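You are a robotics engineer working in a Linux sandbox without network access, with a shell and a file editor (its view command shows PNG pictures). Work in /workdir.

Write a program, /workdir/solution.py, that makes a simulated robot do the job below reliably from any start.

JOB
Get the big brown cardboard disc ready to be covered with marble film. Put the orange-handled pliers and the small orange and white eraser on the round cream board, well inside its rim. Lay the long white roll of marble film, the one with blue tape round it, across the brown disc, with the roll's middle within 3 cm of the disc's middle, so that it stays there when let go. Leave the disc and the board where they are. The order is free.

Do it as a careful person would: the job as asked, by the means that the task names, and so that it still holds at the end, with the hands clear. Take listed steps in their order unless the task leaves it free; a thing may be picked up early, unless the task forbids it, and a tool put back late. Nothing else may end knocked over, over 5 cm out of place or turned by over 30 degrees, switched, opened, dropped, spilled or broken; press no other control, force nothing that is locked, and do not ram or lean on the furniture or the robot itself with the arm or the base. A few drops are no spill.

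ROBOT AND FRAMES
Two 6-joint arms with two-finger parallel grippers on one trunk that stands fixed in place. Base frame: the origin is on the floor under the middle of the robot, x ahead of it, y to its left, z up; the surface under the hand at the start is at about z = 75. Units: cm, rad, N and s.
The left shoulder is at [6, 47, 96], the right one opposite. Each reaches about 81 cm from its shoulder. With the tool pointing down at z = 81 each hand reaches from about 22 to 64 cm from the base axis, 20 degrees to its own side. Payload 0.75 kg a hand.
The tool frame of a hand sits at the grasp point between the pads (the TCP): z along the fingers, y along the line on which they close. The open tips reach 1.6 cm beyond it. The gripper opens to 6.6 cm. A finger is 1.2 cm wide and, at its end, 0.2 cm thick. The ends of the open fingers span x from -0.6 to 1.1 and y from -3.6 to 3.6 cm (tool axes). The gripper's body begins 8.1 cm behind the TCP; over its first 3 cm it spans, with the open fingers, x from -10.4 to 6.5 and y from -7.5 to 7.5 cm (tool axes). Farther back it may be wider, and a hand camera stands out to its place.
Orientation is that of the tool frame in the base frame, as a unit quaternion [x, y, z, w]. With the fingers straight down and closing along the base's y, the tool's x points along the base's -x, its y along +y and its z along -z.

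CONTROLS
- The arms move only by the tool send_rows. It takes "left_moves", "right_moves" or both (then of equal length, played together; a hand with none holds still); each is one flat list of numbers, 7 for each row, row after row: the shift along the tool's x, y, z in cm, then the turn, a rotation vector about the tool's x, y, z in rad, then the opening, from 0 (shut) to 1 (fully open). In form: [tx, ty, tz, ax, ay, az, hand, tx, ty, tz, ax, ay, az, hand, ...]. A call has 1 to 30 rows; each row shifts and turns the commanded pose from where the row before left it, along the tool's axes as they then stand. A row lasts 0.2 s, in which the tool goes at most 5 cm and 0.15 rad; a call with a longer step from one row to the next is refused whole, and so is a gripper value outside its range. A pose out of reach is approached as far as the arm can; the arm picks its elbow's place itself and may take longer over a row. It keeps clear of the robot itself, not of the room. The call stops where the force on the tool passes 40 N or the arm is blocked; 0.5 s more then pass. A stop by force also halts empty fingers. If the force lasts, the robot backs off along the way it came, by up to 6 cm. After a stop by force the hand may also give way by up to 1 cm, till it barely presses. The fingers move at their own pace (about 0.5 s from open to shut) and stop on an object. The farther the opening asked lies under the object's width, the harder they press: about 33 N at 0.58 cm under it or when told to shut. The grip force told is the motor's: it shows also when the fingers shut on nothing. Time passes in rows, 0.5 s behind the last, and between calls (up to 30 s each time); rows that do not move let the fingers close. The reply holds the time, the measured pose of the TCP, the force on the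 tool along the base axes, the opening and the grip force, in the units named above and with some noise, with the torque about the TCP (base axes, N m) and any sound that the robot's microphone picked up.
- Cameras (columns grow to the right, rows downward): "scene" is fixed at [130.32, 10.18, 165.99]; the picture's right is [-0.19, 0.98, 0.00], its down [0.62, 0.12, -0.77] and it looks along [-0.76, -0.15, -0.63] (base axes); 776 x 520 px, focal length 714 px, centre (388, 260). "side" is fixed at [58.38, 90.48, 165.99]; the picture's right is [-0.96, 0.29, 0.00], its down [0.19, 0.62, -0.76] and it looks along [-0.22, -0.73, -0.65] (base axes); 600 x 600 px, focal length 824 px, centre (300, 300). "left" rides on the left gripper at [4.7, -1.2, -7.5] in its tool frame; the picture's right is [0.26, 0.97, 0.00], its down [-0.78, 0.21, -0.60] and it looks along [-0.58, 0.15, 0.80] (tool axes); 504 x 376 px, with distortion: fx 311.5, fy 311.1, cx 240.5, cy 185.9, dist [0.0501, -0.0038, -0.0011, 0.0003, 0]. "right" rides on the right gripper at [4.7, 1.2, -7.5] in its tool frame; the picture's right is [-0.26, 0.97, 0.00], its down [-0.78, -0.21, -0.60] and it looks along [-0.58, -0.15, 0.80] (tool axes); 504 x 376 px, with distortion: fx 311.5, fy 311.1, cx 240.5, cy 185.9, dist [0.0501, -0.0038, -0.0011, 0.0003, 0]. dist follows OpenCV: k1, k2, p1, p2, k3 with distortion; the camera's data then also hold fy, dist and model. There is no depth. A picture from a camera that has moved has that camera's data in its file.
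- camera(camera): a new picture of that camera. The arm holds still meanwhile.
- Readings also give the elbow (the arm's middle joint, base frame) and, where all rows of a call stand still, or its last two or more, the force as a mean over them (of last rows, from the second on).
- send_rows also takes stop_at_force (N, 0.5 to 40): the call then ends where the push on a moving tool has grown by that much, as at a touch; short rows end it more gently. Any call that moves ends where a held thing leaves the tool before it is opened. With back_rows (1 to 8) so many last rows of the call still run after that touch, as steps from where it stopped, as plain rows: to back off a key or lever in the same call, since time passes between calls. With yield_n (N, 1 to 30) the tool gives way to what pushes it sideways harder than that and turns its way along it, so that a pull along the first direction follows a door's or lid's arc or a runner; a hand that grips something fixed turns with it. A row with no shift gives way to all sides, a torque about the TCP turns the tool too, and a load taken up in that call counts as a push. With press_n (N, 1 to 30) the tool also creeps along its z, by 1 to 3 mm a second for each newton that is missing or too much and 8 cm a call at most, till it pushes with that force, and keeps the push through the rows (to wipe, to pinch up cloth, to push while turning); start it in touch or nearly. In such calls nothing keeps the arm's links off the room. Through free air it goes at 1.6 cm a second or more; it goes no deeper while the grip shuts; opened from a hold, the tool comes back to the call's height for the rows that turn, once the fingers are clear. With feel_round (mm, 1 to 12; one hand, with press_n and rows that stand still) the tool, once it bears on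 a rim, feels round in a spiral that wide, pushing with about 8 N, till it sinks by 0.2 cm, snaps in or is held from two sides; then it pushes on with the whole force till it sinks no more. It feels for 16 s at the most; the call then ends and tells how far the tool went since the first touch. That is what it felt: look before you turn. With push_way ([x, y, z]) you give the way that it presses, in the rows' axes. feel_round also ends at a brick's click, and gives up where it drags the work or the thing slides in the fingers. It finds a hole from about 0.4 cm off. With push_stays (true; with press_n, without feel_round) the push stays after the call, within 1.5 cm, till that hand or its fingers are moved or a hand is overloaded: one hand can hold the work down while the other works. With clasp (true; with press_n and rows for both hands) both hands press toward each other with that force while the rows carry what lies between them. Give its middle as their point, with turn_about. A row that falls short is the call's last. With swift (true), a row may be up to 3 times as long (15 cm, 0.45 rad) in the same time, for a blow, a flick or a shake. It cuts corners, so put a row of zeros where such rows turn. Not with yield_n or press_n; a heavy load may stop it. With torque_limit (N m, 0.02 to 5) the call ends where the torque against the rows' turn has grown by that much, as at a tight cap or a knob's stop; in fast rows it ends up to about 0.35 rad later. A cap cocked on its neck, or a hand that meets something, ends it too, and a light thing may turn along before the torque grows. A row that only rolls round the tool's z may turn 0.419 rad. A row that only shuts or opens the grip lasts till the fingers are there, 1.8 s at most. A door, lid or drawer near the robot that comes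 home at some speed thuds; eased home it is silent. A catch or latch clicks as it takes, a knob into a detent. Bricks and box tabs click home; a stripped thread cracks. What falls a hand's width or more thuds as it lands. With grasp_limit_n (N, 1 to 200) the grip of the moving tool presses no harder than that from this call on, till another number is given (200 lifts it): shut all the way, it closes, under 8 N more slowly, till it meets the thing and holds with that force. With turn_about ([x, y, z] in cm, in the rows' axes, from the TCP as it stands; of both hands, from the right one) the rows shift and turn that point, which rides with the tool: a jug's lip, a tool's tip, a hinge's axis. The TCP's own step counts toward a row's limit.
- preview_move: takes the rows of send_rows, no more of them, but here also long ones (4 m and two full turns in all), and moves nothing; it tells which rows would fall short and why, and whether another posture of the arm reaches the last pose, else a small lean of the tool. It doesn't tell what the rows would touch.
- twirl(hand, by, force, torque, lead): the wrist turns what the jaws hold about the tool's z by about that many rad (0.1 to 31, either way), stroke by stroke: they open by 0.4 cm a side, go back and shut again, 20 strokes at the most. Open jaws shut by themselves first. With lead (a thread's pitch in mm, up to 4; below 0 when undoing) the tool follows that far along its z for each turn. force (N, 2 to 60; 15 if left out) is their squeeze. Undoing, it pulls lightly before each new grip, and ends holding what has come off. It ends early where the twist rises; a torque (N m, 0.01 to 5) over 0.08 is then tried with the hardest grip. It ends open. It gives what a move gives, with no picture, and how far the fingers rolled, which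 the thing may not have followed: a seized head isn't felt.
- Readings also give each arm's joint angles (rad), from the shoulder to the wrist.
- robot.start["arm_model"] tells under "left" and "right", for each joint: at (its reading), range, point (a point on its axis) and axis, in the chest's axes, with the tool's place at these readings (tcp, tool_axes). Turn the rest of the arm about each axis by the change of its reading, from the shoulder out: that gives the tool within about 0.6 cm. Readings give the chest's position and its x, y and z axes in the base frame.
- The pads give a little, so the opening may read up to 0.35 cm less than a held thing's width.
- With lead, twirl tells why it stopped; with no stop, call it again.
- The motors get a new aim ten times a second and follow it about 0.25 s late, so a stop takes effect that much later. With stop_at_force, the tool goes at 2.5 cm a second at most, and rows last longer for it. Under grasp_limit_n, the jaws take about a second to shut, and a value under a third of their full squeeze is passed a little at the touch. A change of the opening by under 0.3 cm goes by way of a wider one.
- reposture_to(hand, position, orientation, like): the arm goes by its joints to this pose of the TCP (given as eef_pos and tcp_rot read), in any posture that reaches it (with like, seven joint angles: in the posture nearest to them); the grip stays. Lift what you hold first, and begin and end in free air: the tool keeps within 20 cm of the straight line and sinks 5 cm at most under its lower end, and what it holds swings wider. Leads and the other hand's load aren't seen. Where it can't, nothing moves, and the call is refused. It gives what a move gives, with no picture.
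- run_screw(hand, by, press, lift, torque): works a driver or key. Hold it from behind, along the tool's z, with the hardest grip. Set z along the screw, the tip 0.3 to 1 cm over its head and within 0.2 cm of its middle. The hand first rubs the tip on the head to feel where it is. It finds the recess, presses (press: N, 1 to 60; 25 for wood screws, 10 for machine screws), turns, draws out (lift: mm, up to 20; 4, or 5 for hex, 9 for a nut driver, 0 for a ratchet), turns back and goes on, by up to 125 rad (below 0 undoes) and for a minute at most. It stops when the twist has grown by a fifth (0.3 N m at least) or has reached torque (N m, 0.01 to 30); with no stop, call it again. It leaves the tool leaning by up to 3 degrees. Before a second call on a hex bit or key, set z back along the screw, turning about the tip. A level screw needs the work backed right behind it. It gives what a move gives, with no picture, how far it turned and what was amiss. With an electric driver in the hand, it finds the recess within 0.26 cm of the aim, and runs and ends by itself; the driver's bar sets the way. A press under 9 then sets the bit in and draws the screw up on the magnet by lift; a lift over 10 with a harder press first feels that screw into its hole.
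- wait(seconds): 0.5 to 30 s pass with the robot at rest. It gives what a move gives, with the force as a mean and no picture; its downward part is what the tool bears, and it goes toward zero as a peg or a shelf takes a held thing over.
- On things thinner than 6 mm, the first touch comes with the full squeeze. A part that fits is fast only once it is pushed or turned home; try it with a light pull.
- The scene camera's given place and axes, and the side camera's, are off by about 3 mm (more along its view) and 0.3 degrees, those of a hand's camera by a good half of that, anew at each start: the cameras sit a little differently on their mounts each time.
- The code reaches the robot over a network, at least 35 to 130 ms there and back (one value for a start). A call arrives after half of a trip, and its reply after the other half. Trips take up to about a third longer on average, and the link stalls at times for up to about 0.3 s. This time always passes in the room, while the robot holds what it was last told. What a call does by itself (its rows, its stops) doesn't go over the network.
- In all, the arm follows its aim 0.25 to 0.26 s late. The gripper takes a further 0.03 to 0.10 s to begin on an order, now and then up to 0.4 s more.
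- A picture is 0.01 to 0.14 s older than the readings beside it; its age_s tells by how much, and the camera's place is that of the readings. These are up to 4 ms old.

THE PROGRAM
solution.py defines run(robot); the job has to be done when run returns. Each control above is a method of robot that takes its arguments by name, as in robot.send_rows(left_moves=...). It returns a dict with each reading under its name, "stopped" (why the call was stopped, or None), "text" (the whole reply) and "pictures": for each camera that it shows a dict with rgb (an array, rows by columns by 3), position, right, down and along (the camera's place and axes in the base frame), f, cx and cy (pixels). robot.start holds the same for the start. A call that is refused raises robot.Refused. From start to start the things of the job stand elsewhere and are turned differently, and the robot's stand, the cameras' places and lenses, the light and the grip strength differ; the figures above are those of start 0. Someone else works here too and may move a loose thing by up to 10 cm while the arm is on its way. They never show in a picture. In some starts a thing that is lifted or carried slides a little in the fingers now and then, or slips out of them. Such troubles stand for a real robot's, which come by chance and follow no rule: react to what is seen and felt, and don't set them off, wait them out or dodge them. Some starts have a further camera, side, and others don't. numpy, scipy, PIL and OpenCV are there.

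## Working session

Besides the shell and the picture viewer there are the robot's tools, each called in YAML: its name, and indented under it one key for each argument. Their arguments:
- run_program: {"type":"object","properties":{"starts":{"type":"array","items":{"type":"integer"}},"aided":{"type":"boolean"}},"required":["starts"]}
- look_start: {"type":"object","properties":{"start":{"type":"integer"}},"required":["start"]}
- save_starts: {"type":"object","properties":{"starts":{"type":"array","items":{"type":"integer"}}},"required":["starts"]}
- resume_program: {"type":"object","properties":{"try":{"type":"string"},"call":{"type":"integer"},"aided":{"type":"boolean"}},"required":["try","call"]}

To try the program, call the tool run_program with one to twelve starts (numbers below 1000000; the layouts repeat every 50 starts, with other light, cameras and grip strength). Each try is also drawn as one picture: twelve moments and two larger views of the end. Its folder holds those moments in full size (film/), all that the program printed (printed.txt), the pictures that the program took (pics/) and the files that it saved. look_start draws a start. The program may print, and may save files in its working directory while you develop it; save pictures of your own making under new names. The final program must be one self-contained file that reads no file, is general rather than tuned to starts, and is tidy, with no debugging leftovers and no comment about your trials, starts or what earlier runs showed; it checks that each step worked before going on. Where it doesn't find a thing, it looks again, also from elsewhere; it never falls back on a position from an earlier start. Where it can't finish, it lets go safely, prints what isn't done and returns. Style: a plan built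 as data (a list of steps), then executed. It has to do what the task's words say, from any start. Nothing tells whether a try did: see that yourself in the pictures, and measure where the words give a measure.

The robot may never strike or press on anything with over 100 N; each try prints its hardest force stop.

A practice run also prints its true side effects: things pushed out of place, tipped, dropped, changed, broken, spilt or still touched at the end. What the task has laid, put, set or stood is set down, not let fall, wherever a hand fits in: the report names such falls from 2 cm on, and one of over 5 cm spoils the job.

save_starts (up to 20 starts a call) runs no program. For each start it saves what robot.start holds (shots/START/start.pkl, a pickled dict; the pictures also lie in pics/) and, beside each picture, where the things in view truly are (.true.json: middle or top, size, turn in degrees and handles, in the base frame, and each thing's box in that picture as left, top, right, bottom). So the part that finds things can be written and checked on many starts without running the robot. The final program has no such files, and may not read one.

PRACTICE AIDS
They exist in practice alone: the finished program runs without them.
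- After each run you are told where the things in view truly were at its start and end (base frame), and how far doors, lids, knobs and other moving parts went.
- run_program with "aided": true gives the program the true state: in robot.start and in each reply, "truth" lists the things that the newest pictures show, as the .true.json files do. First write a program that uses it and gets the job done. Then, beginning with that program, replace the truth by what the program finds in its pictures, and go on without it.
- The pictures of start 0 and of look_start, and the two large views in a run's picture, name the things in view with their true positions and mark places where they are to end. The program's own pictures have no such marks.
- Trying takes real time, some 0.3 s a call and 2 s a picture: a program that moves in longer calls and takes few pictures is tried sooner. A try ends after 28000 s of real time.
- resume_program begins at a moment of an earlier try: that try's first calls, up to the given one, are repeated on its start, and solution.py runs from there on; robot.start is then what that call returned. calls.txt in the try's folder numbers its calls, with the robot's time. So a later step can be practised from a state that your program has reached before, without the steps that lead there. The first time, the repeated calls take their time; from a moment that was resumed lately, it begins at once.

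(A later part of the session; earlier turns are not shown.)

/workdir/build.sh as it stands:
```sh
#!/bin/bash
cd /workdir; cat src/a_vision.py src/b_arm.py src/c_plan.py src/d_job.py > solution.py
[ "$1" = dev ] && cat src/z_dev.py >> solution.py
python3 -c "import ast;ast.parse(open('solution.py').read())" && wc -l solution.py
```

```bash
cd /workdir && cat src/a_vision.py; cut -c1-200 src/z_dev.py
```

```text
"""Clear the brown cardboard disc and lay the roll of marble film across it.

All places are measured in the frame of the fixed scene camera.  The arms' readings are off
by some degrees, so a hand finds its true pose by matching the table's marble veins in its own
picture with those in the scene picture.  Units: cm, rad, N.
"""
from collections import Counter
from dataclasses import dataclass, replace
from itertools import product

import cv2
import numpy as np
from scipy.optimize import least_squares, minimize
from scipy.spatial.transform import Rotation

TABLE_Z = 75.0
TABLE_AREA = (8.0, 95.0, -72.0, 72.0)      # x from, x to, y from, y to
TABLE_MIDDLE = (42.0, 0.0)                 # of the part that the hands reach
PLATE_FRONT, PLATE_TOP = 18.3, 83.8        # the robot's base plate, which overhangs the table
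UP = np.array([0.0, 0.0, 1.0])


# ---------------------------------------------------------------- geometry

def heading(yaw):
    return np.stack([np.cos(yaw), np.sin(yaw)], axis=-1)


def bearing(vector):
    return np.arctan2(vector[..., 1], vector[..., 0])


def length(vector):
    return np.linalg.norm(vector, axis=-1)


def at_height(xy, z):
    return np.insert(xy, 2, z, axis=-1)


def wrap(angle, period=2 * np.pi):
    return (angle + period / 2) % period - period / 2


def ramp(value, zero, one):
    return np.clip((value - zero) / (one - zero), 0.0, 1.0)


def blur(image, sigma):
    return cv2.GaussianBlur(image, (0, 0), sigma)


def around(points, margin):
    low, high = np.min(points, axis=0) - margin, np.max(points, axis=0) + margin
    return low[0], high[0], low[1], high[1]


def grid(area, step):
    return np.dstack(np.meshgrid(np.arange(*area[:2], step), np.arange(*area[2:], step), indexing="ij"))


@dataclass
class Spot:
    """Where a thing lies on the table; with arrays for xy and yaw, many such spots at once."""
    xy: np.ndarray
    yaw: float = 0.0
    match: float = 1.0

    def to_table(self, points):
        along, across = np.transpose(points)[..., None]
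        ahead = heading(self.yaw)[..., None, :]
        return self.xy[..., None, :] + along * ahead + across * ahead[..., ::-1] * (-1, 1)

    def __getitem__(self, index):
        return Spot(self.xy[index], self.yaw[index])

    def __str__(self):
        return f"({self.xy[0]:.1f}, {self.xy[1]:.1f}) at {np.degrees(self.yaw):.0f} deg"


# ---------------------------------------------------------------- pictures

class View:
    """A picture together with the pose of its camera."""

    def __init__(self, picture, hidden=None):
        self.lens = picture
        self.position = np.array(picture["position"], float)
        self.axes = np.column_stack([picture[k] for k in ("right", "down", "along")])
        raw = np.asarray(picture["rgb"], np.float32)
        self.white = self._marble_colour(raw).astype(np.float32)
        self.rgb = raw / self.white
        self.black = self.rgb.max(axis=2) < 0.35
        self.clear = np.ones(self.black.shape, np.float32)
        self.clear[:2] = self.clear[-2:] = self.clear[:, :2] = self.clear[:, -2:] = 0
        if hidden is not None:
            fingers = cv2.dilate((hidden & self.black).astype(np.uint8), np.ones((7, 7))) > 0
            self.clear[fingers] = self.rgb[fingers] = 0

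    @staticmethod
    def _marble_colour(rgb):
        """The colour of the marble, the grey thing with veins, which serves as white."""
        grey = rgb.mean(axis=2)
        greyish = (rgb.min(axis=2) > 0.72 * rgb.max(axis=2)) & (rgb.max(axis=2) < 250)
        greyish &= grey > 0.55 * np.percentile(grey, 90)
        fine = np.log(blur(grey, 1.0) + 5) - np.log(blur(grey, 3.0) + 5)
        marble = greyish & (blur(np.minimum(np.abs(fine), 0.05), 5.0) > 0.012)
        pixels = rgb[marble] if marble.sum() > 500 else rgb[grey >= np.median(grey)]
        tint = np.median((pixels + 1) / (pixels[:, 1:2] + 1), axis=0)
        return np.clip(tint, 0.85, 1.15) * max(np.percentile(pixels[:, 1], 70), 1.0)

    def project(self, points):
        """Columns and rows of points; those that the camera faces away from get column -1."""
        rays = (points - self.position) @ self.axes
        ahead = rays[..., 2] > 0.6 * length(rays)
        depth = np.where(ahead, rays[..., 2], 1e3)
        u, v = rays[..., 0] / depth, rays[..., 1] / depth
        k1, k2, p1, p2, k3 = self.lens.get("dist", np.zeros(5))
        r = u * u + v * v
        gain = 1 + r * (k1 + r * (k2 + r * k3))
        u, v = (u * gain + 2 * p1 * u * v + p2 * (r + 2 * u * u),
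                v * gain + 2 * p2 * u * v + p1 * (r + 2 * v * v))
        col = self.lens["cx"] - 0.5 + self.lens["f"] * u
        row = self.lens["cy"] - 0.5 + self.lens.get("fy", self.lens["f"]) * v
        return np.where(ahead, col, -1).astype(np.float32), row.astype(np.float32)

    def top(self, area, step, z):
        """The plane at height z seen from above (rows along x), and which cells are in sight."""
        col, row = self.project(at_height(grid(area, step), z))
        return (cv2.remap(self.rgb, col, row, cv2.INTER_LINEAR),
                cv2.remap(self.clear, col, row, cv2.INTER_NEAREST) > 0)

    def leave_out(self, thing, spot):
        """From now on, ignore the part of the picture that a found thing takes up."""
        ground = spot.to_table(thing.footprint + 0.5 * np.sign(thing.footprint))
        points = np.vstack([at_height(ground, TABLE_Z + z) for z in (0, thing.height)])
        pixels = np.column_stack(self.project(points))
        pixels = pixels[pixels[:, 0] != -1]
        if len(pixels):
            cv2.fillConvexPoly(self.clear, cv2.convexHull(pixels.astype(np.int32)), 0)


def colour_map(rgb, colour, step):
    """How surely (0 to 1) each cell of a top view has the named colour."""
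    if colour == "cream":
        rgb = blur(rgb, 0.3 / step)
    r, g, b = np.moveaxis(rgb + 0.02, 2, 0)
    bright = np.maximum(np.maximum(r, g), b)
    warmth = (r - b) / bright
    hue = (g - b) / np.maximum(r - b, 0.01)
    if colour == "black":
        return np.maximum(ramp(bright, 0.26, 0.18),
                          ramp(bright, 0.55, 0.42) * ramp(np.abs(warmth), 0.32, 0.24))
    lit = ramp(bright, 0.18, 0.26)
    if colour == "red":
        return lit * ramp(warmth, 0.22, 0.34) * ramp(hue, 0.3, 0.24)
    if colour == "orange":
        return lit * ramp(warmth, 0.17, 0.26) * ramp(hue, 0.22, 0.28) * ramp(hue, 0.5, 0.44)
    if colour == "brown":
        return lit * ramp(warmth, 0.17, 0.27) * ramp(hue, 0.42, 0.48) * ramp(hue, 0.8, 0.7)
    if colour == "blue":
        return lit * ramp(-warmth, 0.22, 0.42) * ramp((g - r) / bright, 0.36, 0.28)
    grey = ramp(bright, 0.35, 0.5) * ramp(np.abs(warmth), 0.22, 0.14)
    if colour == "cream":
        tint = grey * (np.log(g / b) - 0.7 * np.log(r / g))     # faint, and fainter in some cameras
        full = np.clip(np.percentile(blur(tint, 1.0 / step), 90), 0.018, 0.04)
        return ramp(tint, 0.3 * full, 0.8 * full)
    return grey


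# ---------------------------------------------------------------- camera pose from the marble

VEIN_STEP = 0.2


def veins(view):
    """The table's pattern from above, freed of light and shade, and where it is in sight."""
    rgb, seen = view.top(TABLE_AREA, VEIN_STEP, TABLE_Z)
    grey = rgb.mean(axis=2)
    seen &= (grey > 0.38) & (rgb.min(axis=2) > 0.7 * rgb.max(axis=2))
    seen = cv2.erode(seen.astype(np.float32), np.ones((5, 5)))

    def mean(image, radius):
        return blur(image * seen, radius / VEIN_STEP) / (blur(seen, radius / VEIN_STEP) + 1e-6)

    shade = np.log(grey + 0.03)
    detail = (mean(shade, 0.15) - mean(shade, 0.8)) * seen
    return (detail / np.sqrt(mean(detail ** 2, 1.5) + 0.015 ** 2)).astype(np.float32), seen


def vein_pairs(view, pattern, search, size):
    """Table points as the view places them, and the same points as the pattern places them."""
    own, seen = veins(view)
    reach, half = int(search / VEIN_STEP), int(size / VEIN_STEP)
    padded = np.pad(pattern, reach)
    pairs = []
    for i in range(half, own.shape[0] - half, 9):
        for j in range(half, own.shape[1] - half, 9):
            cells = np.s_[i - half:i + half + 1, j - half:j + half + 1]
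            if not seen[i, j] or seen[cells].mean() < 0.7 or own[cells].std() < 0.5:
                continue
            window = padded[i - half:i + half + 1 + 2 * reach, j - half:j + half + 1 + 2 * reach]
            score = cv2.matchTemplate(window, own[cells], cv2.TM_CCORR) / np.sum(own[cells] ** 2)
            a, b = np.unravel_index(score.argmax(), score.shape)
            if score[a, b] < 0.3 or min(a, b) == 0 or max(a, b) == 2 * reach:
                continue
            peak = [0.5 * (s[0] - s[2]) / (s[0] - 2 * s[1] + s[2] - 1e-9)
                    for s in (score[a - 1:a + 2, b], score[a, b - 1:b + 2])]
            pairs.append([[i, j], [i + a + peak[0] - reach, j + b + peak[1] - reach]])
    pairs = np.reshape(pairs, (-1, 2, 2)) * VEIN_STEP + TABLE_AREA[::2]
    return pairs[:, 0], pairs[:, 1]


def register(view, pattern, pivot, doubt_turn, doubt_shift):
    """Correct the view's pose so that its veins fall on the pattern.

    Returns the correction as a turn about the pivot and a shift, or None without a sure match.
    """
    axes, position = view.axes, view.position
    doubt = np.array([doubt_turn] * 3 + [doubt_shift] * 2 + [min(doubt_shift, 0.25)])

    def corrected(change):
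        turn = Rotation.from_rotvec(change[:3]).as_matrix()
        return turn @ axes, pivot + turn @ (position - pivot) + change[3:]

    def misfit(change, rays, points):
        turned, eye = corrected(change)
        ways = rays @ turned.T
        hits = eye[:2] + ways[:, :2] * (TABLE_Z - eye[2]) / ways[:, 2:]
        spread = (0.05 + 0.012 * length(rays)) * np.sqrt(len(rays) / 15)    # far marble tells less
        return np.concatenate([((hits - points) / spread[:, None]).ravel(), change / doubt])

    change = np.zeros(6)
    for search, size, slack in ((8.0, 3.5, 0.6), (2.0, 2.5, 0.3), (0.8, 2.0, 0.2)):
        own, true = vein_pairs(view, pattern, search, size)
        agree = cv2.findHomography(own, true, cv2.RANSAC, slack)[1] if len(own) >= 15 else None
        if agree is None or agree.sum() < max(15, 0.25 * len(own)):
            view.axes, view.position = axes, position
            return None
        agree = agree.ravel() > 0
        rays = (at_height(own[agree], TABLE_Z) - view.position) @ view.axes
        change = least_squares(misfit, change, args=(rays, true[agree])).x
        view.axes, view.position = corrected(change)
    return Rotation.from_rotvec(change[:3]), change[3:]


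# ---------------------------------------------------------------- the things and their looks

def bar(start, end, half_width):
    return np.array([(start, -half_width), (end, -half_width), (end, half_width), (start, half_width)])


def circle(radius):
    return radius * heading(np.linspace(0, 2 * np.pi, 60, endpoint=False))


def both_sides(points):
    return [np.array(points), np.array(points) * (1, -1)]


def prism(colour, outlines, bottom, top):
    """A solid as a stack of slices: (height over the table, colour, outline)."""
    return [(z, colour, outline) for z in np.linspace(bottom, top, 1 + int((top - bottom) / 0.25))
            for outline in outlines]


def tube(colour, start, end, radius):
    return [(radius * (1 - np.cos(a)), colour, bar(start, end, radius * np.sin(a)))
            for a in np.linspace(0.2, np.pi - 0.2, 15)]


@dataclass(eq=False)
class Thing:
    name: str
    slices: list            # what it looks like
    colours: dict           # the colours it is known by, with their weights
    outline: np.ndarray     # what it covers on the table, long axis first
    period: float           # the turn after which it looks the same (0: round)
    step: float             # cell size for the fine fit

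    @property
    def radius(self):
        return length(self.outline).max()

    @property
    def height(self):
        return max(z for z, _, _ in self.slices)

    @property
    def footprint(self):
        """Closely set points on the outline and within it."""
        ends = zip(self.outline, np.roll(self.outline, -1, axis=0))
        edge = np.vstack([np.linspace(a, b, 1 + int(length(b - a) / 1.8), endpoint=False) for a, b in ends])
        return np.vstack([edge, edge[1::3] * (1, 0.4)])

    def distance(self, spot, points):
        """How far points lie outside the thing's outline (inside: below zero)."""
        corners = spot.to_table(self.outline)
        outward = heading(bearing(np.roll(corners, -1, axis=0) - corners) - np.pi / 2)
        return np.max(points @ outward.T - np.sum(corners * outward, axis=1), axis=-1)


ROLL_RADIUS = 2.1
DISC = Thing("brown disc", prism("brown", [circle(14.4)], 0.3, 0.3), {"brown": 1},
             circle(14.4), 0, 0.2)
BOARD = Thing("cream board", prism("cream", [circle(15.5)], 0.2, 0.2), {"cream": 1},
              circle(15.5), 0, 0.2)
PLIERS = Thing(
    "pliers",
    prism("black", both_sides([(-9.0, 0), (-9.0, 0.25), (-7.5, 0.7), (-5.3, 1.1), (-4.2, 1.2),
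                               (-1.9, 2.05), (-0.9, 2.1), (-0.9, 0)]), 0.75, 1.25)
    + prism("red", both_sides([(-0.8, 0.35), (-1.0, 1.5), (-0.8, 2.6), (-0.4, 2.95), (-0.1, 2.6),
                               (0.5, 2.6), (5.0, 2.9), (8.2, 2.7), (9.2, 2.2), (8.9, 1.6),
                               (5.8, 1.4), (1.9, 0.55)]), 0.45, 1.55)
    + prism("black", both_sides([(0.4, 2.65), (0.55, 1.8), (0.9, 1.55), (1.8, 1.55), (2.3, 2.05),
                                 (6.5, 2.2), (8.2, 2.45), (8.3, 2.75), (5.0, 2.95)]), 0.45, 1.55),
    {"red": 1, "black": 0.5},
    np.array([(-9.1, -0.4), (-0.5, -3), (9.2, -3), (9.2, 3), (-0.5, 3), (-9.1, 0.4)]), 2 * np.pi, 0.08)
ERASER = Thing(      # known by its sleeve; the white rubber may stick out at either end
    "eraser",
    prism("white", [bar(-4.1, -1.87, 1.1), bar(1.87, 4.1, 1.1)], 0.3, 1.5)
    + prism("orange", [bar(-1.87, 1.87, 1.1)], 0.3, 1.5),
    {"orange": 1, "white": 0.3}, bar(-4.1, 4.1, 1.1), np.pi, 0.06)
ROLL = Thing(
    "film roll",
    tube("white", -22.5, -18.0, ROLL_RADIUS) + tube("blue", -18.0, -16.0, ROLL_RADIUS)
    + tube("white", -16.0, 16.0, ROLL_RADIUS)
    + tube("blue", 16.0, 18.0, ROLL_RADIUS) + tube("white", 18.0, 22.5, ROLL_RADIUS),
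    {"blue": 1}, bar(-22.5, 22.5, ROLL_RADIUS), np.pi, 0.12)
LOOSE, MATS = (PLIERS, ERASER, ROLL), (DISC, BOARD)


class Canvas:
    """One view's top picture of an area, for comparison with drawings of one thing."""

    def __init__(self, view, thing, area, step):
        self.thing, self.area, self.step = thing, area, step
        self.slices = sorted(thing.slices, key=lambda s: s[0])
        self.eye = view.position - TABLE_Z * UP
        self.level = 0.6 * thing.height
        rgb, seen = view.top(area, step, TABLE_Z + self.level)
        seen &= length(grid(area, step) - self.eye[:2]) < 3.6 * (self.eye[2] - self.level)   # not too grazing
        if "cream" in thing.colours:
            seen &= blur(rgb[..., 1], 0.4 / step) * view.white[1] < 241       # glare washes the tint out
        self.maps = {c: (colour_map(rgb, c, step) * seen).astype(np.float32) for c in thing.colours}
        self.unblocked = seen * (1 - colour_map(rgb, "black", step))       # the robot is black
        self.seen = seen if "black" in thing.colours else self.unblocked

    def draw(self, spot, corner, shape):
        """The thing at a spot as this camera would see it: one layer for each of its colours."""
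        colours = list(self.thing.colours)
        image = np.zeros((*shape, len(colours)), np.uint8)
        for z, colour, outline in self.slices:
            scale = (self.eye[2] - self.level) / (self.eye[2] - z)
            points = self.eye[:2] + (spot.to_table(outline) - self.eye[:2]) * scale
            cells = np.round((points - corner)[:, ::-1] * 16 / self.step).astype(np.int32)
            cv2.fillPoly(image, [cells], [255 * (colour == c) for c in colours], shift=4)
        return {c: image[..., k].astype(np.float32) / 255 for k, c in enumerate(colours)}

    def halo(self, layers):
        """The strip round a drawing, where the thing's colours should have ended."""
        body = np.minimum(sum(layers.values()), 1)
        width = 2 * int(np.clip(0.15 * self.thing.radius, 0.8, 1.5) / self.step) + 1
        return cv2.dilate(body, cv2.getStructuringElement(cv2.MORPH_ELLIPSE, (width, width))) - body

    def search(self):
        """The spot in the whole area that looks most like the thing."""
        half = int((self.thing.radius + 4) / self.step)
        middle = np.reshape(self.area, (2, 2)).mean(axis=1)
        turn = min(0.2, 1.2 / self.thing.radius)
        best, best_score = None, -np.inf
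        for yaw in np.arange(0, self.thing.period or turn, turn):
            layers = self.draw(Spot(middle, yaw), middle - half * self.step, (2 * half + 1,) * 2)
            halo, score = self.halo(layers), 0
            for colour, weight in self.thing.colours.items():
                kernel = layers[colour] / layers[colour].sum() - halo / halo.sum()
                score = score + weight * cv2.filter2D(self.maps[colour], -1, kernel,
                                                      borderType=cv2.BORDER_CONSTANT)
            if score.max() > best_score:
                cell = np.unravel_index(score.argmax(), score.shape)
                best = Spot(np.multiply(cell, self.step) + self.area[::2], yaw)
                best_score = score.max()
        return best

    def agreement(self, spot):
        """Area where drawing and picture agree in colour, less the area where they differ."""
        layers = self.draw(spot, self.area[::2], self.seen.shape)
        return self.step ** 2 * sum(weight * float(np.sum(layers[c] * (2 * self.maps[c] - self.seen)))
                                    for c, weight in self.thing.colours.items())

    def judge(self, spot):
        """The share of the thing's main colour that is in sight, and how well that part matches."""
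        layers = self.draw(spot, self.area[::2], self.seen.shape)
        colour = next(iter(self.thing.colours))
        body, halo = layers[colour], self.halo(layers)
        inside = np.sum(body * self.maps[colour]) / (np.sum(body * self.unblocked) + 1e-6)
        outside = np.sum(halo * self.maps[colour]) / (np.sum(halo * self.unblocked) + 1e-6)
        return np.sum(body * self.unblocked) / (body.sum() + 1e-6), inside - outside


MIN_MATCH = 0.5


def refine(thing, views, spot, min_share, rounds=3):
    """Fit the thing near a spot to the views; None if it does not show there."""
    canvases = [Canvas(v, thing, around([spot.xy], thing.radius + 5), thing.step) for v in views]

    def moved(change):
        return Spot(spot.xy + change[:2], spot.yaw + (thing.period > 0) * change[2] / thing.radius)

    def misfit(change):
        return 0.15 * change @ change - sum(canvas.agreement(moved(change)) for canvas in canvases)

    fit = minimize(misfit, np.zeros(3), method="Nelder-Mead",
                   options={"initial_simplex": np.vstack([np.zeros(3), 0.5 * np.eye(3)]) - 0.12,
                            "xatol": 0.02, "fatol": 0.02, "maxfev": 150})
    found = moved(fit.x)
    if length(fit.x) > 1.5 and rounds > 1:
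        return refine(thing, views, found, min_share, rounds - 1)
    shares, matches = np.transpose([c.judge(found) for c in canvases])
    found.match = float(shares @ matches / (shares.sum() + 1e-6))
    return found if shares.sum() >= min_share and found.match >= MIN_MATCH else None


def locate(thing, view, min_share, area=TABLE_AREA, hints=()):
    """Search an area for the thing, try some likely spots as well, and take the best match."""
    guesses = Canvas(view, thing, area, 0.25).search(), *hints
    found = filter(None, (refine(thing, [view], spot, min_share) for spot in guesses))
    return max(found, key=lambda spot: spot.match, default=None)


np.set_printoptions(suppress=True,precision=2,linewidth=220)
_LOG=open('log.txt','w')
def _log(*a): print(*a,file=_LOG); _LOG.flush()
import builtins
def print(*a,**k):
    builtins.print(*a,**k)
    if not k: builtins.print('##',*a,file=_LOG)
def _wrap(cls,name,after):
    f=getattr(cls,name)
    def g(self,*a,**k):
        r=f(self,*a,**k); after(self,r,*a,**k); return r
    setattr(cls,name,g)
def _F(a): return np.array(a.reply[a.name+'_ft_force'])
def _mv(a,r,p,R,speed=1.5,touching=False):
    q,Q=a.pose(); _log('   ','T' if touching else 'm',a.name[0],'t%.1f'%a.reply['time'],p,'err',q-p,np.degrees((Q*R.inv()).as_rotvec()).round(1),'F',_F(a),'gap',a.gap())
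_wrap(Arm,'move',_mv)
_wrap(Arm,'touch_down',lambda a,r,*x:_log('  touch',round(r,2)))
_wrap(Arm,'set_gap',lambda a,r,g,**k:_log('  gap',round(g,2),'->',a.gap(),a.reply[a.name+'_grasp_force'],'F',_F(a)))
_wrap(Arm,'calibrate',lambda a,r,*x,**k:_log('  look',np.degrees(a.error_turn.as_rotvec()),a.error_shift))
_wrap(Job,'recheck',lambda j,r,t,s,v:_log('  recheck',t.name,r,r.xy-s.xy,'%.1f'%np.degrees(r.yaw-s.yaw),'m%.2f'%r.match))
_wrap(Job,'survey',lambda j,r:_log('survey',' | '.join('%s %s m%.2f'%(t.name[:7],s,s.match) for t,s in j.places.items())))
def _sv(j,r):
    if not hasattr(j,'_n'): j._n=0
    j._n+=1
    if j._n in (1,3):
        h=j.surroundings.hazard; cv2.imwrite('hazard%d.png'%j._n,np.uint8(np.clip(h*12,0,255)))
        for k,v in enumerate(j.overviews): cv2.imwrite('over%d.png'%k,np.uint8(np.clip(v.top(TABLE_AREA,HAZARD_STEP,75)[0]*200,0,255))[...,::-1])
_wrap(Job,'survey',_sv)
_wrap(Job,'carry',lambda j,r,p,g,route,l:_log('  carried err',g.arm.pose()[0]-p.carried_pose(g,route[-1],l)[0],_F(g.arm),g.arm.gap()))
_wrap(Planner,'plan',lambda p,r,*x:r and _log('plan',r.grip.arm.name,'along',r.grip.hold.along,'flip %.0f lean %.0f bank %.0f'%tuple(np.degrees([r.grip.flip,r.grip.lean,banking(p.pose(r.grip,r.route[0
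_wrap(Arm,'send',lambda a,r,rows:'out of reach' in a.reply['text'] and _log('  SHORT',[l for l in a.reply['text'].split('\n') if 'out of reach' in l][0][56:200]))
_reg=register
def register(*a):
    r=_reg(*a)
    if r is None: _log('  NO FIX')
    return r

_MODEL={"left": {"at": [0.92101, 0.37315, 0.0, 1.32994, 0.0007, 1.45054, 0.92049], "range": [[-3.05433, 3.05433], [-1.81514, 1.22173], [0.0, 0.0], [0.03491, 3.10669], [-3.05433, 3.05433], [-1.8326, 2.
_run=run
def run(robot):
    st=robot.start
    if st['time']>1:
        _log('resumed',list(st.keys()),list(st.get('pictures',{})))
        st.setdefault('arm_model',_MODEL)
        st['pictures']={c:robot.camera(camera=c)['pictures'][c] for c in ('scene','left','right')}
        for n in ('left','right'):
            if st[n+'_finger_gap']<6:
                r=robot.send_rows(**{n+'_moves':[0,0,0,0,0,0,1.0]}); st.update({k:v for k,v in r.items() if k.startswith(n)})
                st['pictures'][n]=robot.camera(camera=n)['pictures'][n]
    if int(st['left_eef_pos'][0]*100)%2: st['pictures'].pop('side',None)
    _run(robot)
```

```bash
cd /workdir && ./build.sh dev && ls runs | tail -5
```

```text
1407 solution.py
032_start0
033_start0
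034_start0
035_start0
036_start0
```

run_program:
  starts: [146,144,158,149,143,172,147,164,153,160]

```text
start 146: the program ran to its end; ended at 269 s after 172 calls; force stops 0; side effects: none; picture: runs/037_start146/film.png
truly, at the start (base frame, cm): eraser middle [28.2, -35.9, 75.9], turned -135.0 degrees; cream board top [42.7, -13.4, 75.2], turned 136.0 degrees; pliers middle [21.3, -35.4, 76.0], turned -135.0 degrees; taped marble film roll middle [44.6, -48.7, 77.1], turned -135.0 degrees; brown cardboard disc top [21.9, -36.1, 75.3], turned -135.0 degrees; cream board disc middle [41.3, -11.9, 75.1], turned 136.0 degrees; pliers handle middle [24.5, -35.7, 76.0], turned to -0.0 degrees (shut 0.0, open 22.0); cardboard disc middle [21.9, -36.0, 75.2], turned -135.0 degrees; glue gun stand middle [17.7, -66.1, 76.6], turned to -0.0 degrees (shut 0.0, open 135.0); plain cardboard petal middle [65.6, -12.6, 75.1], turned -121.0 degrees; mirror piece middle [69.2, -4.3, 75.5], turned -46.0 degrees; glue gun middle [16.0, -73.2, 77.8], turned 79.0 degrees; loaded glue stick middle [15.3, -77.1, 86.8], turned 79.0 degrees
truly, at the end (base frame, cm): eraser middle [36.3, -13.7, 75.7], turned -91.0 degrees; cream board top [42.8, -13.4, 75.2], turned 136.0 degrees; pliers middle [42.9, -11.8, 75.9], turned -90.0 degrees; taped marble film roll middle [23.3, -36.5, 77.4], turned -88.0 degrees; brown cardboard disc top [21.9, -36.2, 75.3], turned -135.0 degrees; cardboard disc middle [21.9, -36.2, 75.2], turned -135.0 degrees
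truly, parts that move: pliers handle turns from 0 (shut) to 22 (open) degrees: -0 at the start, -0 to -0 on the way, 0 at the end; glue gun stand turns from 0 (shut) to 135 (open) degrees: -0 at the start, -0 to -0 on the way, -0 at the end; glue gun trigger turns from 0 (shut) to 16 (open) degrees: -0 at the start, -0 to -0 on the way, -0 at the end
pliers onto the cream board: right hand, from (21.1, -36.1) at 45 deg to (38.3, -13.5) at 105 deg
Looking again, because the right arm was stopped: stopped in row 21 (right hand): the held thing left the tool; the commanded pose is now the measured one.
pliers onto the cream board: right hand, from (25.1, -25.6) at 94 deg to (43.3, -12.0) at 90 deg
eraser onto the cream board: right hand, from (28.3, -35.1) at 48 deg to (35.9, -12.0) at 90 deg
film roll onto the brown disc: right hand, from (44.2, -48.7) at 45 deg to (22.9, -36.2) at 92 deg
All steps are done.

start 144: the program ran to its end; ended at 330 s after 247 calls; force stops 0; side effects: none; picture: runs/037_start144/film.png
truly, at the start (base frame, cm): eraser middle [35.3, -10.5, 75.9], turned -90.0 degrees; cream board top [24.3, 15.8, 75.2], turned 80.0 degrees; pliers middle [30.1, -15.0, 76.0], turned -90.0 degrees; taped marble film roll middle [55.0, 2.7, 77.1], turned -90.0 degrees; brown cardboard disc top [31.0, -15.0, 75.3], turned -90.0 degrees; pliers handle middle [32.5, -12.9, 76.0], turned to -0.0 degrees (shut 0.0, open 22.0); cardboard disc middle [31.0, -15.0, 75.2], turned -90.0 degrees; cream board disc middle [24.7, 17.9, 75.1], turned 80.0 degrees; glue gun stand middle [49.3, -39.3, 76.6], turned to -0.0 degrees (shut 0.0, open 135.0); plain cardboard petal middle [45.4, 32.5, 75.1], turned -76.0 degrees; glue gun middle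 [53.1, -45.4, 77.8], turned 124.0 degrees; loaded glue stick middle [55.3, -48.7, 86.8], turned 124.0 degrees; glue gun trigger middle [53.9, -46.6, 79.4], turned to -0.0 degrees (shut 0.0, open 16.0); mirror piece middle [42.0, 40.9, 75.5], turned -1.0 degrees; mirror piece middle [44.9, 41.2, 75.5], turned 34.0 degrees; mirror piece middle [42.3, 43.0, 75.5], turned -7.0 degrees
truly, at the end (base frame, cm): eraser middle [24.5, 12.2, 75.7], turned -75.0 degrees; cream board top [24.2, 15.8, 75.2], turned 80.0 degrees; pliers middle [27.9, 18.4, 75.9], turned -59.0 degrees; taped marble film roll middle [31.6, -14.8, 77.4], turned -104.0 degrees; brown cardboard disc top [31.0, -14.9, 75.3], turned -90.0 degrees; cream board disc middle [24.7, 17.9, 75.1], turned 80.0 degrees; pliers handle middle [28.9, 21.4, 75.8], turned to 0.0 degrees (shut 0.0, open 22.0); cardboard disc middle [31.0, -14.9, 75.2], turned -90.0 degrees
truly, parts that move: pliers handle turns from 0 (shut) to 22 (open) degrees: -0 at the start, -0 to -0 on the way, 0 at the end; glue gun stand turns from 0 (shut) to 135 (open) degrees: -0 at the start, -0 to -0 on the way, -0 at the end; glue gun trigger turns from 0 (shut) to 16 (open) degrees: -0 at the start, -0 to -0 on the way, -0 at the end
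pliers onto the cream board: right hand, from (30.8, -15.8) at 91 deg to (34.3, 8.2) at 91 deg
pliers onto the cream board: left hand, from (33.8, 8.2) at 92 deg to (28.3, 18.8) at 120 deg
eraser onto the cream board: right hand, from (35.1, -9.6) at 91 deg to (24.3, 12.8) at 105 deg
film roll onto the brown disc: right hand, from (54.9, 2.5) at 90 deg to (51.0, -5.1) at 90 deg
film roll onto the brown disc: right hand, from (50.9, -5.6) at 90 deg to (30.9, -15.1) at 76 deg
All steps are done.

start 158: the program ran to its end; ended at 286 s after 208 calls; force stops 0; side effects: none; picture: runs/037_start158/film.png
truly, at the start (base frame, cm): eraser middle [35.3, -5.5, 75.9], turned -90.0 degrees; cream board top [27.4, 22.1, 75.2], turned 94.0 degrees; pliers middle [30.1, -10.0, 76.0], turned -90.0 degrees; taped marble film roll middle [61.9, 9.3, 77.1], turned -90.0 degrees; brown cardboard disc top [31.0, -10.0, 75.3], turned -90.0 degrees; pliers handle middle [32.5, -7.9, 76.0], turned to -0.0 degrees (shut 0.0, open 22.0); cream board disc middle [27.4, 24.2, 75.1], turned 94.0 degrees; cardboard disc middle [31.0, -10.0, 75.2], turned -90.0 degrees; plain cardboard petal middle [45.3, 37.5, 75.1], turned -76.0 degrees; mirror piece middle [42.0, 45.9, 75.5], turned -1.0 degrees; mirror piece middle [44.9, 46.2, 75.5], turned 34.0 degrees; mirror piece middle [47.2, 45.9, 75.5], turned 29.0 degrees; mirror piece middle [42.3, 48.0, 75.5], turned -7.0 degrees
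truly, at the end (base frame, cm): eraser middle [22.9, 22.2, 75.7], turned 134.0 degrees; cream board top [27.5, 22.1, 75.2], turned 94.0 degrees; pliers middle [29.2, 22.4, 75.9], turned -76.0 degrees; taped marble film roll middle [31.8, -9.3, 77.4], turned -108.0 degrees; brown cardboard disc top [31.1, -10.3, 75.3], turned -90.0 degrees; cream board disc middle [27.4, 24.2, 75.1], turned 94.0 degrees; pliers handle middle [31.1, 25.0, 75.8], turned to 0.0 degrees (shut 0.0, open 22.0); cardboard disc middle [31.1, -10.2, 75.2], turned -90.0 degrees
truly, parts that move: pliers handle turns from 0 (shut) to 22 (open) degrees: -0 at the start, -0 to -0 on the way, 0 at the end; glue gun stand turns from 0 (shut) to 135 (open) degrees: -0 at the start, -0 to -0 on the way, -0 at the end; glue gun trigger turns from 0 (shut) to 16 (open) degrees: -0 at the start, -0 to -0 on the way, -0 at the end
pliers onto the cream board: left hand, from (32.4, -9.3) at 92 deg to (31.7, 24.8) at 105 deg
eraser onto the cream board: left hand, from (36.4, -3.5) at 92 deg to (24.5, 22.1) at 315 deg
film roll onto the brown disc: left hand, from (62.9, 10.1) at 90 deg to (52.4, 7.1) at 100 deg
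film roll onto the brown disc: left hand, from (52.6, 6.6) at 100 deg to (32.5, -8.9) at 72 deg
All steps are done.

start 149: the program ran to its end; ended at 285 s after 202 calls; force stops 0; side effects: none; picture: runs/037_start149/film.png
truly, at the start (base frame, cm): eraser middle [35.3, -5.5, 75.9], turned -90.0 degrees; cream board top [26.7, 23.6, 75.2], turned -87.0 degrees; pliers middle [30.1, -10.0, 76.0], turned -90.0 degrees; taped marble film roll middle [55.4, 5.8, 77.1], turned -90.0 degrees; brown cardboard disc top [31.0, -10.0, 75.3], turned -90.0 degrees; pliers handle middle [32.5, -7.9, 76.0], turned to -0.0 degrees (shut 0.0, open 22.0); cardboard disc middle [31.0, -10.0, 75.2], turned -90.0 degrees; glue gun stand middle [49.3, -34.2, 76.6], turned to -0.0 degrees (shut 0.0, open 135.0); cream board disc middle [26.7, 21.5, 75.1], turned -87.0 degrees; glue gun middle [53.1, -40.4, 77.8], turned 124.0 degrees; loaded glue stick middle [55.3, -43.7, 86.8], turned 124.0 degrees; plain cardboard petal middle [45.3, 37.5, 75.1], turned -76.0 degrees; mirror piece middle [42.0, 45.9, 75.5], turned -1.0 degrees
truly, at the end (base frame, cm): eraser middle [24.2, 18.2, 75.7], turned -90.0 degrees; cream board top [26.7, 23.6, 75.2], turned -87.0 degrees; pliers middle [28.6, 23.9, 75.9], turned -69.0 degrees; taped marble film roll middle [30.9, -10.9, 77.4], turned -81.0 degrees; brown cardboard disc top [31.0, -9.9, 75.3], turned -90.0 degrees; socket switch middle [45.2, -85.8, 92.0], turned to 0.0 degrees (shut 0.0, open 16.0); glue gun plug middle [54.0, -85.7, 92.0], turned 180.0 degrees; loaded glue stick middle [55.3, -43.7, 86.8], turned 124.0 degrees; glue gun middle [53.1, -40.4, 77.8], turned 124.0 degrees; cream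 board disc middle [26.8, 21.5, 75.1], turned -87.0 degrees; glue gun trigger middle [53.9, -41.6, 79.4], turned to -0.0 degrees (shut 0.0, open 16.0); pliers handle middle [30.1, 26.7, 75.8], turned to 0.0 degrees (shut 0.0, open 22.0); glue gun cord middle [65.0, -71.3, 76.0]; glue gun stand middle [49.3, -34.2, 76.6], turned to -0.0 degrees (shut 0.0, open 135.0); desk lamp plug middle [75.5, -85.7, 92.0], turned 180.0 degrees
truly, parts that move: pliers handle turns from 0 (shut) to 22 (open) degrees: -0 at the start, -0 to -0 on the way, 0 at the end; glue gun stand turns from 0 (shut) to 135 (open) degrees: -0 at the start, -0 to -0 on the way, -0 at the end; glue gun trigger turns from 0 (shut) to 16 (open) degrees: -0 at the start, -0 to -0 on the way, -0 at the end; socket switch turns from 0 (shut) to 16 (open) degrees: 0 at the start, 0 to 0 on the way, 0 at the end
pliers onto the cream board: left hand, from (31.4, -9.6) at 90 deg to (29.7, 22.9) at 105 deg
eraser onto the cream board: left hand, from (35.8, -3.9) at 90 deg to (23.9, 19.7) at 90 deg
film roll onto the brown disc: left hand, from (55.7, 6.3) at 90 deg to (51.3, 4.7) at 100 deg
film roll onto the brown disc: left hand, from (50.9, 4.7) at 101 deg to (31.4, -9.2) at 100 deg
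All steps are done.

start 143: the program ran to its end; ended at 368 s after 284 calls; force stops 0; side effects: none; picture: runs/037_start143/film.png
truly, at the start (base frame, cm): eraser middle [35.2, -14.7, 75.9], turned -135.0 degrees; cream board top [46.5, 13.0, 75.2], turned 48.0 degrees; pliers middle [28.4, -14.2, 76.0], turned -135.0 degrees; taped marble film roll middle [63.5, -25.0, 77.1], turned -135.0 degrees; brown cardboard disc top [29.0, -14.8, 75.3], turned -135.0 degrees; pliers handle middle [31.5, -14.5, 76.0], turned to -0.0 degrees (shut 0.0, open 22.0); cardboard disc middle [29.0, -14.8, 75.2], turned -135.0 degrees; cream board disc middle [48.0, 14.5, 75.1], turned 48.0 degrees; glue gun stand middle [24.8, -44.9, 76.6], turned to -0.0 degrees (shut 0.0, open 135.0); glue gun middle [23.1, -51.9, 77.8], turned 79.0 degrees; loaded glue stick middle [22.4, -55.9, 86.8], turned 79.0 degrees; glue gun trigger middle [22.8, -53.4, 79.4], turned to -0.0 degrees (shut 0.0, open 16.0)
truly, at the end (base frame, cm): eraser middle [50.5, 9.7, 75.7], turned -105.0 degrees; cream board top [46.6, 12.9, 75.2], turned 48.0 degrees; pliers middle [44.3, 16.3, 75.9], turned -123.0 degrees; taped marble film roll middle [29.8, -15.4, 77.4], turned -105.0 degrees; brown cardboard disc top [29.0, -14.9, 75.3], turned -135.0 degrees; cardboard disc middle [29.0, -14.8, 75.2], turned -135.0 degrees; glue gun stand middle [24.8, -44.9, 76.6], turned to -0.0 degrees (shut 0.0, open 135.0); loaded glue stick middle [22.4, -55.9, 86.8], turned 79.0 degrees; glue gun middle [23.1, -51.9, 77.8], turned 79.0 degrees; glue gun trigger middle [22.8, -53.4, 79.4], turned to -0.0 degrees (shut 0.0, open 16.0)
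truly, parts that move: pliers handle turns from 0 (shut) to 22 (open) degrees: -0 at the start, -0 to -0 on the way, 0 at the end; glue gun stand turns from 0 (shut) to 135 (open) degrees: -0 at the start, -0 to -0 on the way, -0 at the end; glue gun trigger turns from 0 (shut) to 16 (open) degrees: -0 at the start, -0 to -0 on the way, -0 at the end
pliers onto the cream board: right hand, from (28.2, -15.4) at 45 deg to (40.2, 0.6) at 65 deg
pliers onto the cream board: left hand, from (40.3, 0.1) at 67 deg to (45.1, 16.1) at 60 deg
eraser onto the cream board: right hand, from (35.5, -14.3) at 47 deg to (41.5, -4.3) at 107 deg
eraser onto the cream board: left hand, from (42.2, -4.6) at 109 deg to (51.2, 11.8) at 90 deg
Looking again, because the left arm was stopped: stopped in row 11 (left hand): the held thing left the tool; the commanded pose is now the measured one.
eraser onto the cream board: left hand, from (46.4, 3.4) at 98 deg to (50.1, 10.7) at 75 deg
film roll onto the brown disc: right hand, from (63.4, -25.4) at 45 deg to (28.8, -15.2) at 76 deg
All steps are done.

start 172: the program ran to its end; ended at 376 s after 293 calls; force stops 0; side effects: none; picture: runs/037_start172/film.png
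truly, at the start (base frame, cm): eraser middle [35.2, -14.7, 75.9], turned -135.0 degrees; cream board top [50.7, 11.9, 75.2], turned 137.0 degrees; pliers middle [28.4, -14.2, 76.0], turned -135.0 degrees; taped marble film roll middle [61.7, -26.0, 77.1], turned -135.0 degrees; brown cardboard disc top [29.0, -14.8, 75.3], turned -135.0 degrees; cream board disc middle [49.2, 13.4, 75.1], turned 137.0 degrees; pliers handle middle [31.5, -14.5, 76.0], turned to -0.0 degrees (shut 0.0, open 22.0); cardboard disc middle [29.0, -14.8, 75.2], turned -135.0 degrees; glue gun stand middle [24.8, -44.9, 76.6], turned to -0.0 degrees (shut 0.0, open 135.0); glue gun middle [23.1, -51.9, 77.8], turned 79.0 degrees; loaded glue stick middle [22.4, -55.9, 86.8], turned 79.0 degrees; glue gun trigger middle [22.8, -53.4, 79.4], turned to -0.0 degrees (shut 0.0, open 16.0); plain cardboard petal middle [72.7, 8.6, 75.1], turned -121.0 degrees; mirror piece middle [76.3, 16.9, 75.5], turned -46.0 degrees; mirror piece middle [78.0, 18.1, 75.5], turned -52.0 degrees; mirror piece middle [78.5, 15.1, 75.5], turned -11.0 degrees
truly, at the end (base frame, cm): eraser middle [53.2, 10.9, 75.7], turned -90.0 degrees; cream board top [50.8, 11.9, 75.2], turned 138.0 degrees; pliers middle [45.2, 14.0, 75.9], turned -103.0 degrees; taped marble film roll middle [29.5, -14.8, 77.4], turned -103.0 degrees; brown cardboard disc top [29.1, -14.7, 75.3], turned -135.0 degrees; cardboard disc middle [29.1, -14.7, 75.2], turned -135.0 degrees; glue gun stand middle [24.8, -44.9, 76.6], turned to -0.0 degrees (shut 0.0, open 135.0); loaded glue stick middle [22.4, -55.9, 86.8], turned 79.0 degrees; glue gun middle [23.1, -51.9, 77.8], turned 79.0 degrees; glue gun trigger middle [22.8, -53.4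, 79.4], turned to -0.0 degrees (shut 0.0, open 16.0)
truly, parts that move: pliers handle turns from 0 (shut) to 22 (open) degrees: -0 at the start, -0 to -0 on the way, 0 at the end; glue gun stand turns from 0 (shut) to 135 (open) degrees: -0 at the start, -0 to -0 on the way, -0 at the end; glue gun trigger turns from 0 (shut) to 16 (open) degrees: -0 at the start, -0 to -0 on the way, -0 at the end
pliers onto the cream board: right hand, from (28.9, -15.4) at 45 deg to (42.9, 0.6) at 65 deg
pliers onto the cream board: left hand, from (42.9, 0.9) at 64 deg to (46.4, 14.0) at 75 deg
eraser onto the cream board: right hand, from (36.2, -14.2) at 47 deg to (42.2, -2.2) at 87 deg
eraser onto the cream board: left hand, from (41.9, -2.0) at 90 deg to (53.5, 11.7) at 90 deg
film roll onto the brown disc: right hand, from (61.7, -26.3) at 45 deg to (51.6, -18.3) at 55 deg
film roll onto the brown disc: right hand, from (51.9, -18.3) at 54 deg to (29.6, -14.9) at 76 deg
All steps are done.

start 147: the program ran to its end; ended at 415 s after 294 calls; force stops 0; side effects: none; picture: runs/037_start147/film.png
truly, at the start (base frame, cm): eraser middle [45.3, -5.5, 75.9], turned -90.0 degrees; cream board top [35.1, 25.9, 75.2], turned -96.0 degrees; pliers middle [40.1, -10.0, 76.0], turned -90.0 degrees; taped marble film roll middle [60.9, -3.8, 77.1], turned -90.0 degrees; brown cardboard disc top [41.0, -10.0, 75.3], turned -90.0 degrees; cream board disc middle [34.8, 23.8, 75.1], turned -96.0 degrees; pliers handle middle [42.5, -7.9, 76.0], turned to -0.0 degrees (shut 0.0, open 22.0); cardboard disc middle [41.0, -10.0, 75.2], turned -90.0 degrees; plain cardboard petal middle [55.3, 37.5, 75.1], turned -76.0 degrees; mirror piece middle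 [52.0, 45.9, 75.5], turned -1.0 degrees; mirror piece middle [57.2, 45.9, 75.5], turned 29.0 degrees; mirror piece middle [57.1, 48.0, 75.5], turned 82.0 degrees; mirror tray middle [54.0, 51.2, 75.9], turned -87.0 degrees
truly, at the end (base frame, cm): eraser middle [32.6, 22.9, 75.7], turned -88.0 degrees; cream board top [35.1, 25.9, 75.2], turned -96.0 degrees; pliers middle [37.9, 23.5, 75.9], turned -87.0 degrees; taped marble film roll middle [41.1, -9.4, 77.1], turned -120.0 degrees; brown cardboard disc top [40.9, -9.7, 75.3], turned -90.0 degrees; cream board disc middle [34.9, 23.8, 75.1], turned -96.0 degrees; pliers handle middle [40.3, 25.6, 75.8], turned to 0.0 degrees (shut 0.0, open 22.0)
truly, parts that move: pliers handle turns from 0 (shut) to 22 (open) degrees: -0 at the start, -0 to -0 on the way, 0 at the end; glue gun stand turns from 0 (shut) to 135 (open) degrees: -0 at the start, -0 to -0 on the way, -0 at the end; glue gun switch slides from 0 (shut) to 9 (open) mm: -0 at the start, -0 to -0 on the way, -0 at the end; glue gun trigger turns from 0 (shut) to 16 (open) degrees: -0 at the start, -0 to -0 on the way, -0 at the end
pliers onto the cream board: right hand, from (41.2, -11.1) at 90 deg to (33.4, 0.9) at 90 deg
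pliers onto the cream board: left hand, from (33.5, 0.9) at 92 deg to (38.3, 23.0) at 90 deg
eraser onto the cream board: right hand, from (45.4, -5.2) at 89 deg to (35.4, -3.2) at 69 deg
eraser onto the cream board: left hand, from (35.2, -3.0) at 72 deg to (32.3, 23.0) at 90 deg
film roll onto the brown disc: right hand, from (61.3, -4.6) at 90 deg to (61.1, -12.5) at 60 deg
film roll onto the brown disc: right hand, from (61.5, -11.8) at 61 deg to (41.1, -10.5) at 60 deg
All steps are done.

start 164: the program ran to its end; ended at 361 s after 246 calls; force stops 0; side effects: none; picture: runs/037_start164/film.png
truly, at the start (base frame, cm): eraser middle [40.3, -10.5, 75.9], turned -90.0 degrees; cream board top [33.1, 15.8, 75.2], turned 91.0 degrees; pliers middle [35.1, -15.0, 76.0], turned -90.0 degrees; taped marble film roll middle [53.6, 4.0, 77.1], turned -90.0 degrees; brown cardboard disc top [36.0, -15.0, 75.3], turned -90.0 degrees; cream board disc middle [33.2, 17.9, 75.1], turned 91.0 degrees; pliers handle middle [37.5, -12.9, 76.0], turned to -0.0 degrees (shut 0.0, open 22.0); cardboard disc middle [36.0, -15.0, 75.2], turned -90.0 degrees; plain cardboard petal middle [50.4, 32.5, 75.1], turned -76.0 degrees; mirror piece middle [47.0, 40.9, 75.5], turned -1.0 degrees; mirror piece middle [49.9, 41.2, 75.5], turned 34.0 degrees; mirror piece middle [47.3, 43.0, 75.5], turned -7.0 degrees; glue gun stand middle [54.3, -39.3, 76.6], turned to -0.0 degrees (shut 0.0, open 135.0); mirror piece middle [45.6, 45.0, 75.5], turned -44.0 degrees; mirror piece middle [49.2, 44.3, 75.5], turned 46.0 degrees; mirror piece middle [46.5, 47.0, 75.5], turned -26.0 degrees
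truly, at the end (base frame, cm): eraser middle [28.9, 14.1, 75.7], turned -104.0 degrees; cream board top [33.1, 15.9, 75.2], turned 91.0 degrees; pliers middle [35.0, 17.2, 75.9], turned -91.0 degrees; taped marble film roll middle [36.4, -14.3, 77.4], turned -107.0 degrees; brown cardboard disc top [36.1, -14.8, 75.3], turned -90.0 degrees; cream board disc middle [33.2, 18.0, 75.1], turned 91.0 degrees; pliers handle middle [37.5, 19.1, 75.8], turned to 0.0 degrees (shut 0.0, open 22.0); cardboard disc middle [36.1, -14.8, 75.2], turned -90.0 degrees
truly, parts that move: pliers handle turns from 0 (shut) to 22 (open) degrees: -0 at the start, -0 to -0 on the way, 0 at the end; glue gun stand turns from 0 (shut) to 135 (open) degrees: -0 at the start, -0 to -0 on the way, -0 at the end; glue gun switch slides from 0 (shut) to 9 (open) mm: -0 at the start, -0 to -0 on the way, -0 at the end; glue gun trigger turns from 0 (shut) to 16 (open) degrees: -0 at the start, -0 to -0 on the way, -0 at the end
pliers onto the cream board: right hand, from (35.8, -15.0) at 91 deg to (33.0, 3.0) at 91 deg
pliers onto the cream board: left hand, from (32.9, 3.1) at 88 deg to (35.8, 17.7) at 90 deg
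eraser onto the cream board: right hand, from (40.1, -9.2) at 88 deg to (29.2, 15.2) at 75 deg
film roll onto the brown disc: right hand, from (53.7, 4.1) at 90 deg to (55.7, -8.8) at 90 deg
film roll onto the brown disc: right hand, from (55.2, -9.5) at 90 deg to (35.9, -14.7) at 72 deg
All steps are done.

start 153: the program ran to its end; ended at 276 s after 193 calls; force stops 0; side effects: none; picture: runs/037_start153/film.png
truly, at the start (base frame, cm): eraser middle [35.3, -10.5, 75.9], turned -90.0 degrees; cream board top [24.8, 17.8, 75.2], turned 93.0 degrees; pliers middle [30.1, -15.0, 76.0], turned -90.0 degrees; taped marble film roll middle [54.8, -8.2, 77.1], turned -90.0 degrees; brown cardboard disc top [31.0, -15.0, 75.3], turned -90.0 degrees; pliers handle middle [32.5, -12.9, 76.0], turned to -0.0 degrees (shut 0.0, open 22.0); cardboard disc middle [31.0, -15.0, 75.2], turned -90.0 degrees; cream board disc middle [24.8, 19.9, 75.1], turned 93.0 degrees; plain cardboard petal middle [45.3, 32.5, 75.1], turned -76.0 degrees; glue gun stand middle [49.3, -39.2, 76.6], turned to -0.0 degrees (shut 0.0, open 135.0); mirror piece middle [42.0, 40.9, 75.5], turned -1.0 degrees; mirror piece middle [44.9, 41.2, 75.5], turned 34.0 degrees; mirror piece middle [47.2, 40.9, 75.5], turned 29.0 degrees; mirror piece middle [42.3, 43.0, 75.5], turned -7.0 degrees; plain cardboard petal middle [59.4, 32.8, 75.1], turned -98.0 degrees; mirror piece middle [47.1, 43.0, 75.5], turned 82.0 degrees
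truly, at the end (base frame, cm): eraser middle [22.9, 24.1, 75.7], turned -136.0 degrees; cream board top [24.8, 17.7, 75.2], turned 93.0 degrees; pliers middle [26.7, 18.3, 75.9], turned -136.0 degrees; taped marble film roll middle [31.9, -14.5, 77.4], turned -93.0 degrees; brown cardboard disc top [31.1, -15.0, 75.3], turned -90.0 degrees; cream board disc middle [24.8, 19.8, 75.1], turned 93.0 degrees; pliers handle middle [29.8, 18.0, 75.8], turned to 0.0 degrees (shut 0.0, open 22.0); cardboard disc middle [31.1, -14.9, 75.2], turned -90.0 degrees
truly, parts that move: pliers handle turns from 0 (shut) to 22 (open) degrees: -0 at the start, -0 to -0 on the way, 0 at the end; glue gun stand turns from 0 (shut) to 135 (open) degrees: -0 at the start, -0 to -0 on the way, -0 at the end; glue gun switch slides from 0 (shut) to 9 (open) mm: -0 at the start, -0 to -0 on the way, -0 at the end; glue gun trigger turns from 0 (shut) to 16 (open) degrees: -0 at the start, -0 to -0 on the way, -0 at the end
pliers onto the cream board: right hand, from (31.0, -15.5) at 91 deg to (32.6, 8.5) at 91 deg
pliers onto the cream board: left hand, from (32.7, 8.2) at 94 deg to (28.1, 17.1) at 45 deg
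eraser onto the cream board: left hand, from (35.3, -9.6) at 91 deg to (24.7, 24.1) at 45 deg
film roll onto the brown disc: right hand, from (54.8, -8.5) at 90 deg to (31.2, -15.0) at 88 deg
All steps are done.

start 160: the program ran to its end; ended at 341 s after 241 calls; force stops 0; side effects: none; picture: runs/037_start160/film.png
truly, at the start (base frame, cm): eraser middle [35.3, -15.5, 75.9], turned -90.0 degrees; cream board top [25.0, 13.8, 75.2], turned -83.0 degrees; pliers middle [30.1, -20.0, 76.0], turned -90.0 degrees; taped marble film roll middle [62.3, -7.9, 77.1], turned -90.0 degrees; brown cardboard disc top [31.0, -20.0, 75.3], turned -90.0 degrees; cream board disc middle [25.2, 11.7, 75.1], turned -83.0 degrees; pliers handle middle [32.5, -17.9, 76.0], turned to -0.0 degrees (shut 0.0, open 22.0); cardboard disc middle [31.0, -20.0, 75.2], turned -90.0 degrees; plain cardboard petal middle [45.4, 27.5, 75.1], turned -76.0 degrees; mirror piece middle [42.0, 35.9, 75.5], turned -1.0 degrees; mirror piece middle [44.9, 36.2, 75.5], turned 34.0 degrees; mirror piece middle [47.2, 35.9, 75.5], turned 29.0 degrees; mirror piece middle [42.3, 38.0, 75.5], turned -7.0 degrees; plain cardboard petal middle [59.4, 27.8, 75.1], turned -98.0 degrees; glue gun stand middle [49.3, -44.3, 76.6], turned to -0.0 degrees (shut 0.0, open 135.0); mirror piece middle [47.1, 38.0, 75.5], turned 82.0 degrees
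truly, at the end (base frame, cm): eraser middle [23.0, 14.9, 75.7], turned -120.0 degrees; cream board top [25.0, 13.8, 75.2], turned -83.0 degrees; pliers middle [26.5, 10.5, 75.9], turned -123.0 degrees; taped marble film roll middle [30.7, -19.5, 77.4], turned -92.0 degrees; brown cardboard disc top [30.9, -20.1, 75.3], turned -90.0 degrees; cream board disc middle [25.2, 11.7, 75.1], turned -83.0 degrees; cardboard disc middle [30.9, -20.1, 75.2], turned -90.0 degrees; pliers handle middle [29.6, 10.9, 75.8], turned to 0.0 degrees (shut 0.0, open 22.0)
truly, parts that move: pliers handle turns from 0 (shut) to 22 (open) degrees: -0 at the start, -0 to -0 on the way, 0 at the end; glue gun stand turns from 0 (shut) to 135 (open) degrees: -0 at the start, -0 to -0 on the way, -0 at the end; glue gun trigger turns from 0 (shut) to 16 (open) degrees: -0 at the start, -0 to -0 on the way, -0 at the end
pliers onto the cream board: right hand, from (31.1, -19.7) at 91 deg to (28.5, 9.8) at 60 deg
eraser onto the cream board: right hand, from (35.4, -13.8) at 92 deg to (39.1, -1.8) at 92 deg
eraser onto the cream board: left hand, from (38.8, -1.4) at 93 deg to (23.7, 16.6) at 60 deg
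film roll onto the brown disc: right hand, from (62.2, -7.5) at 90 deg to (51.0, -7.2) at 90 deg
film roll onto the brown disc: right hand, from (50.6, -7.2) at 91 deg to (31.0, -19.2) at 84 deg
All steps are done.
```

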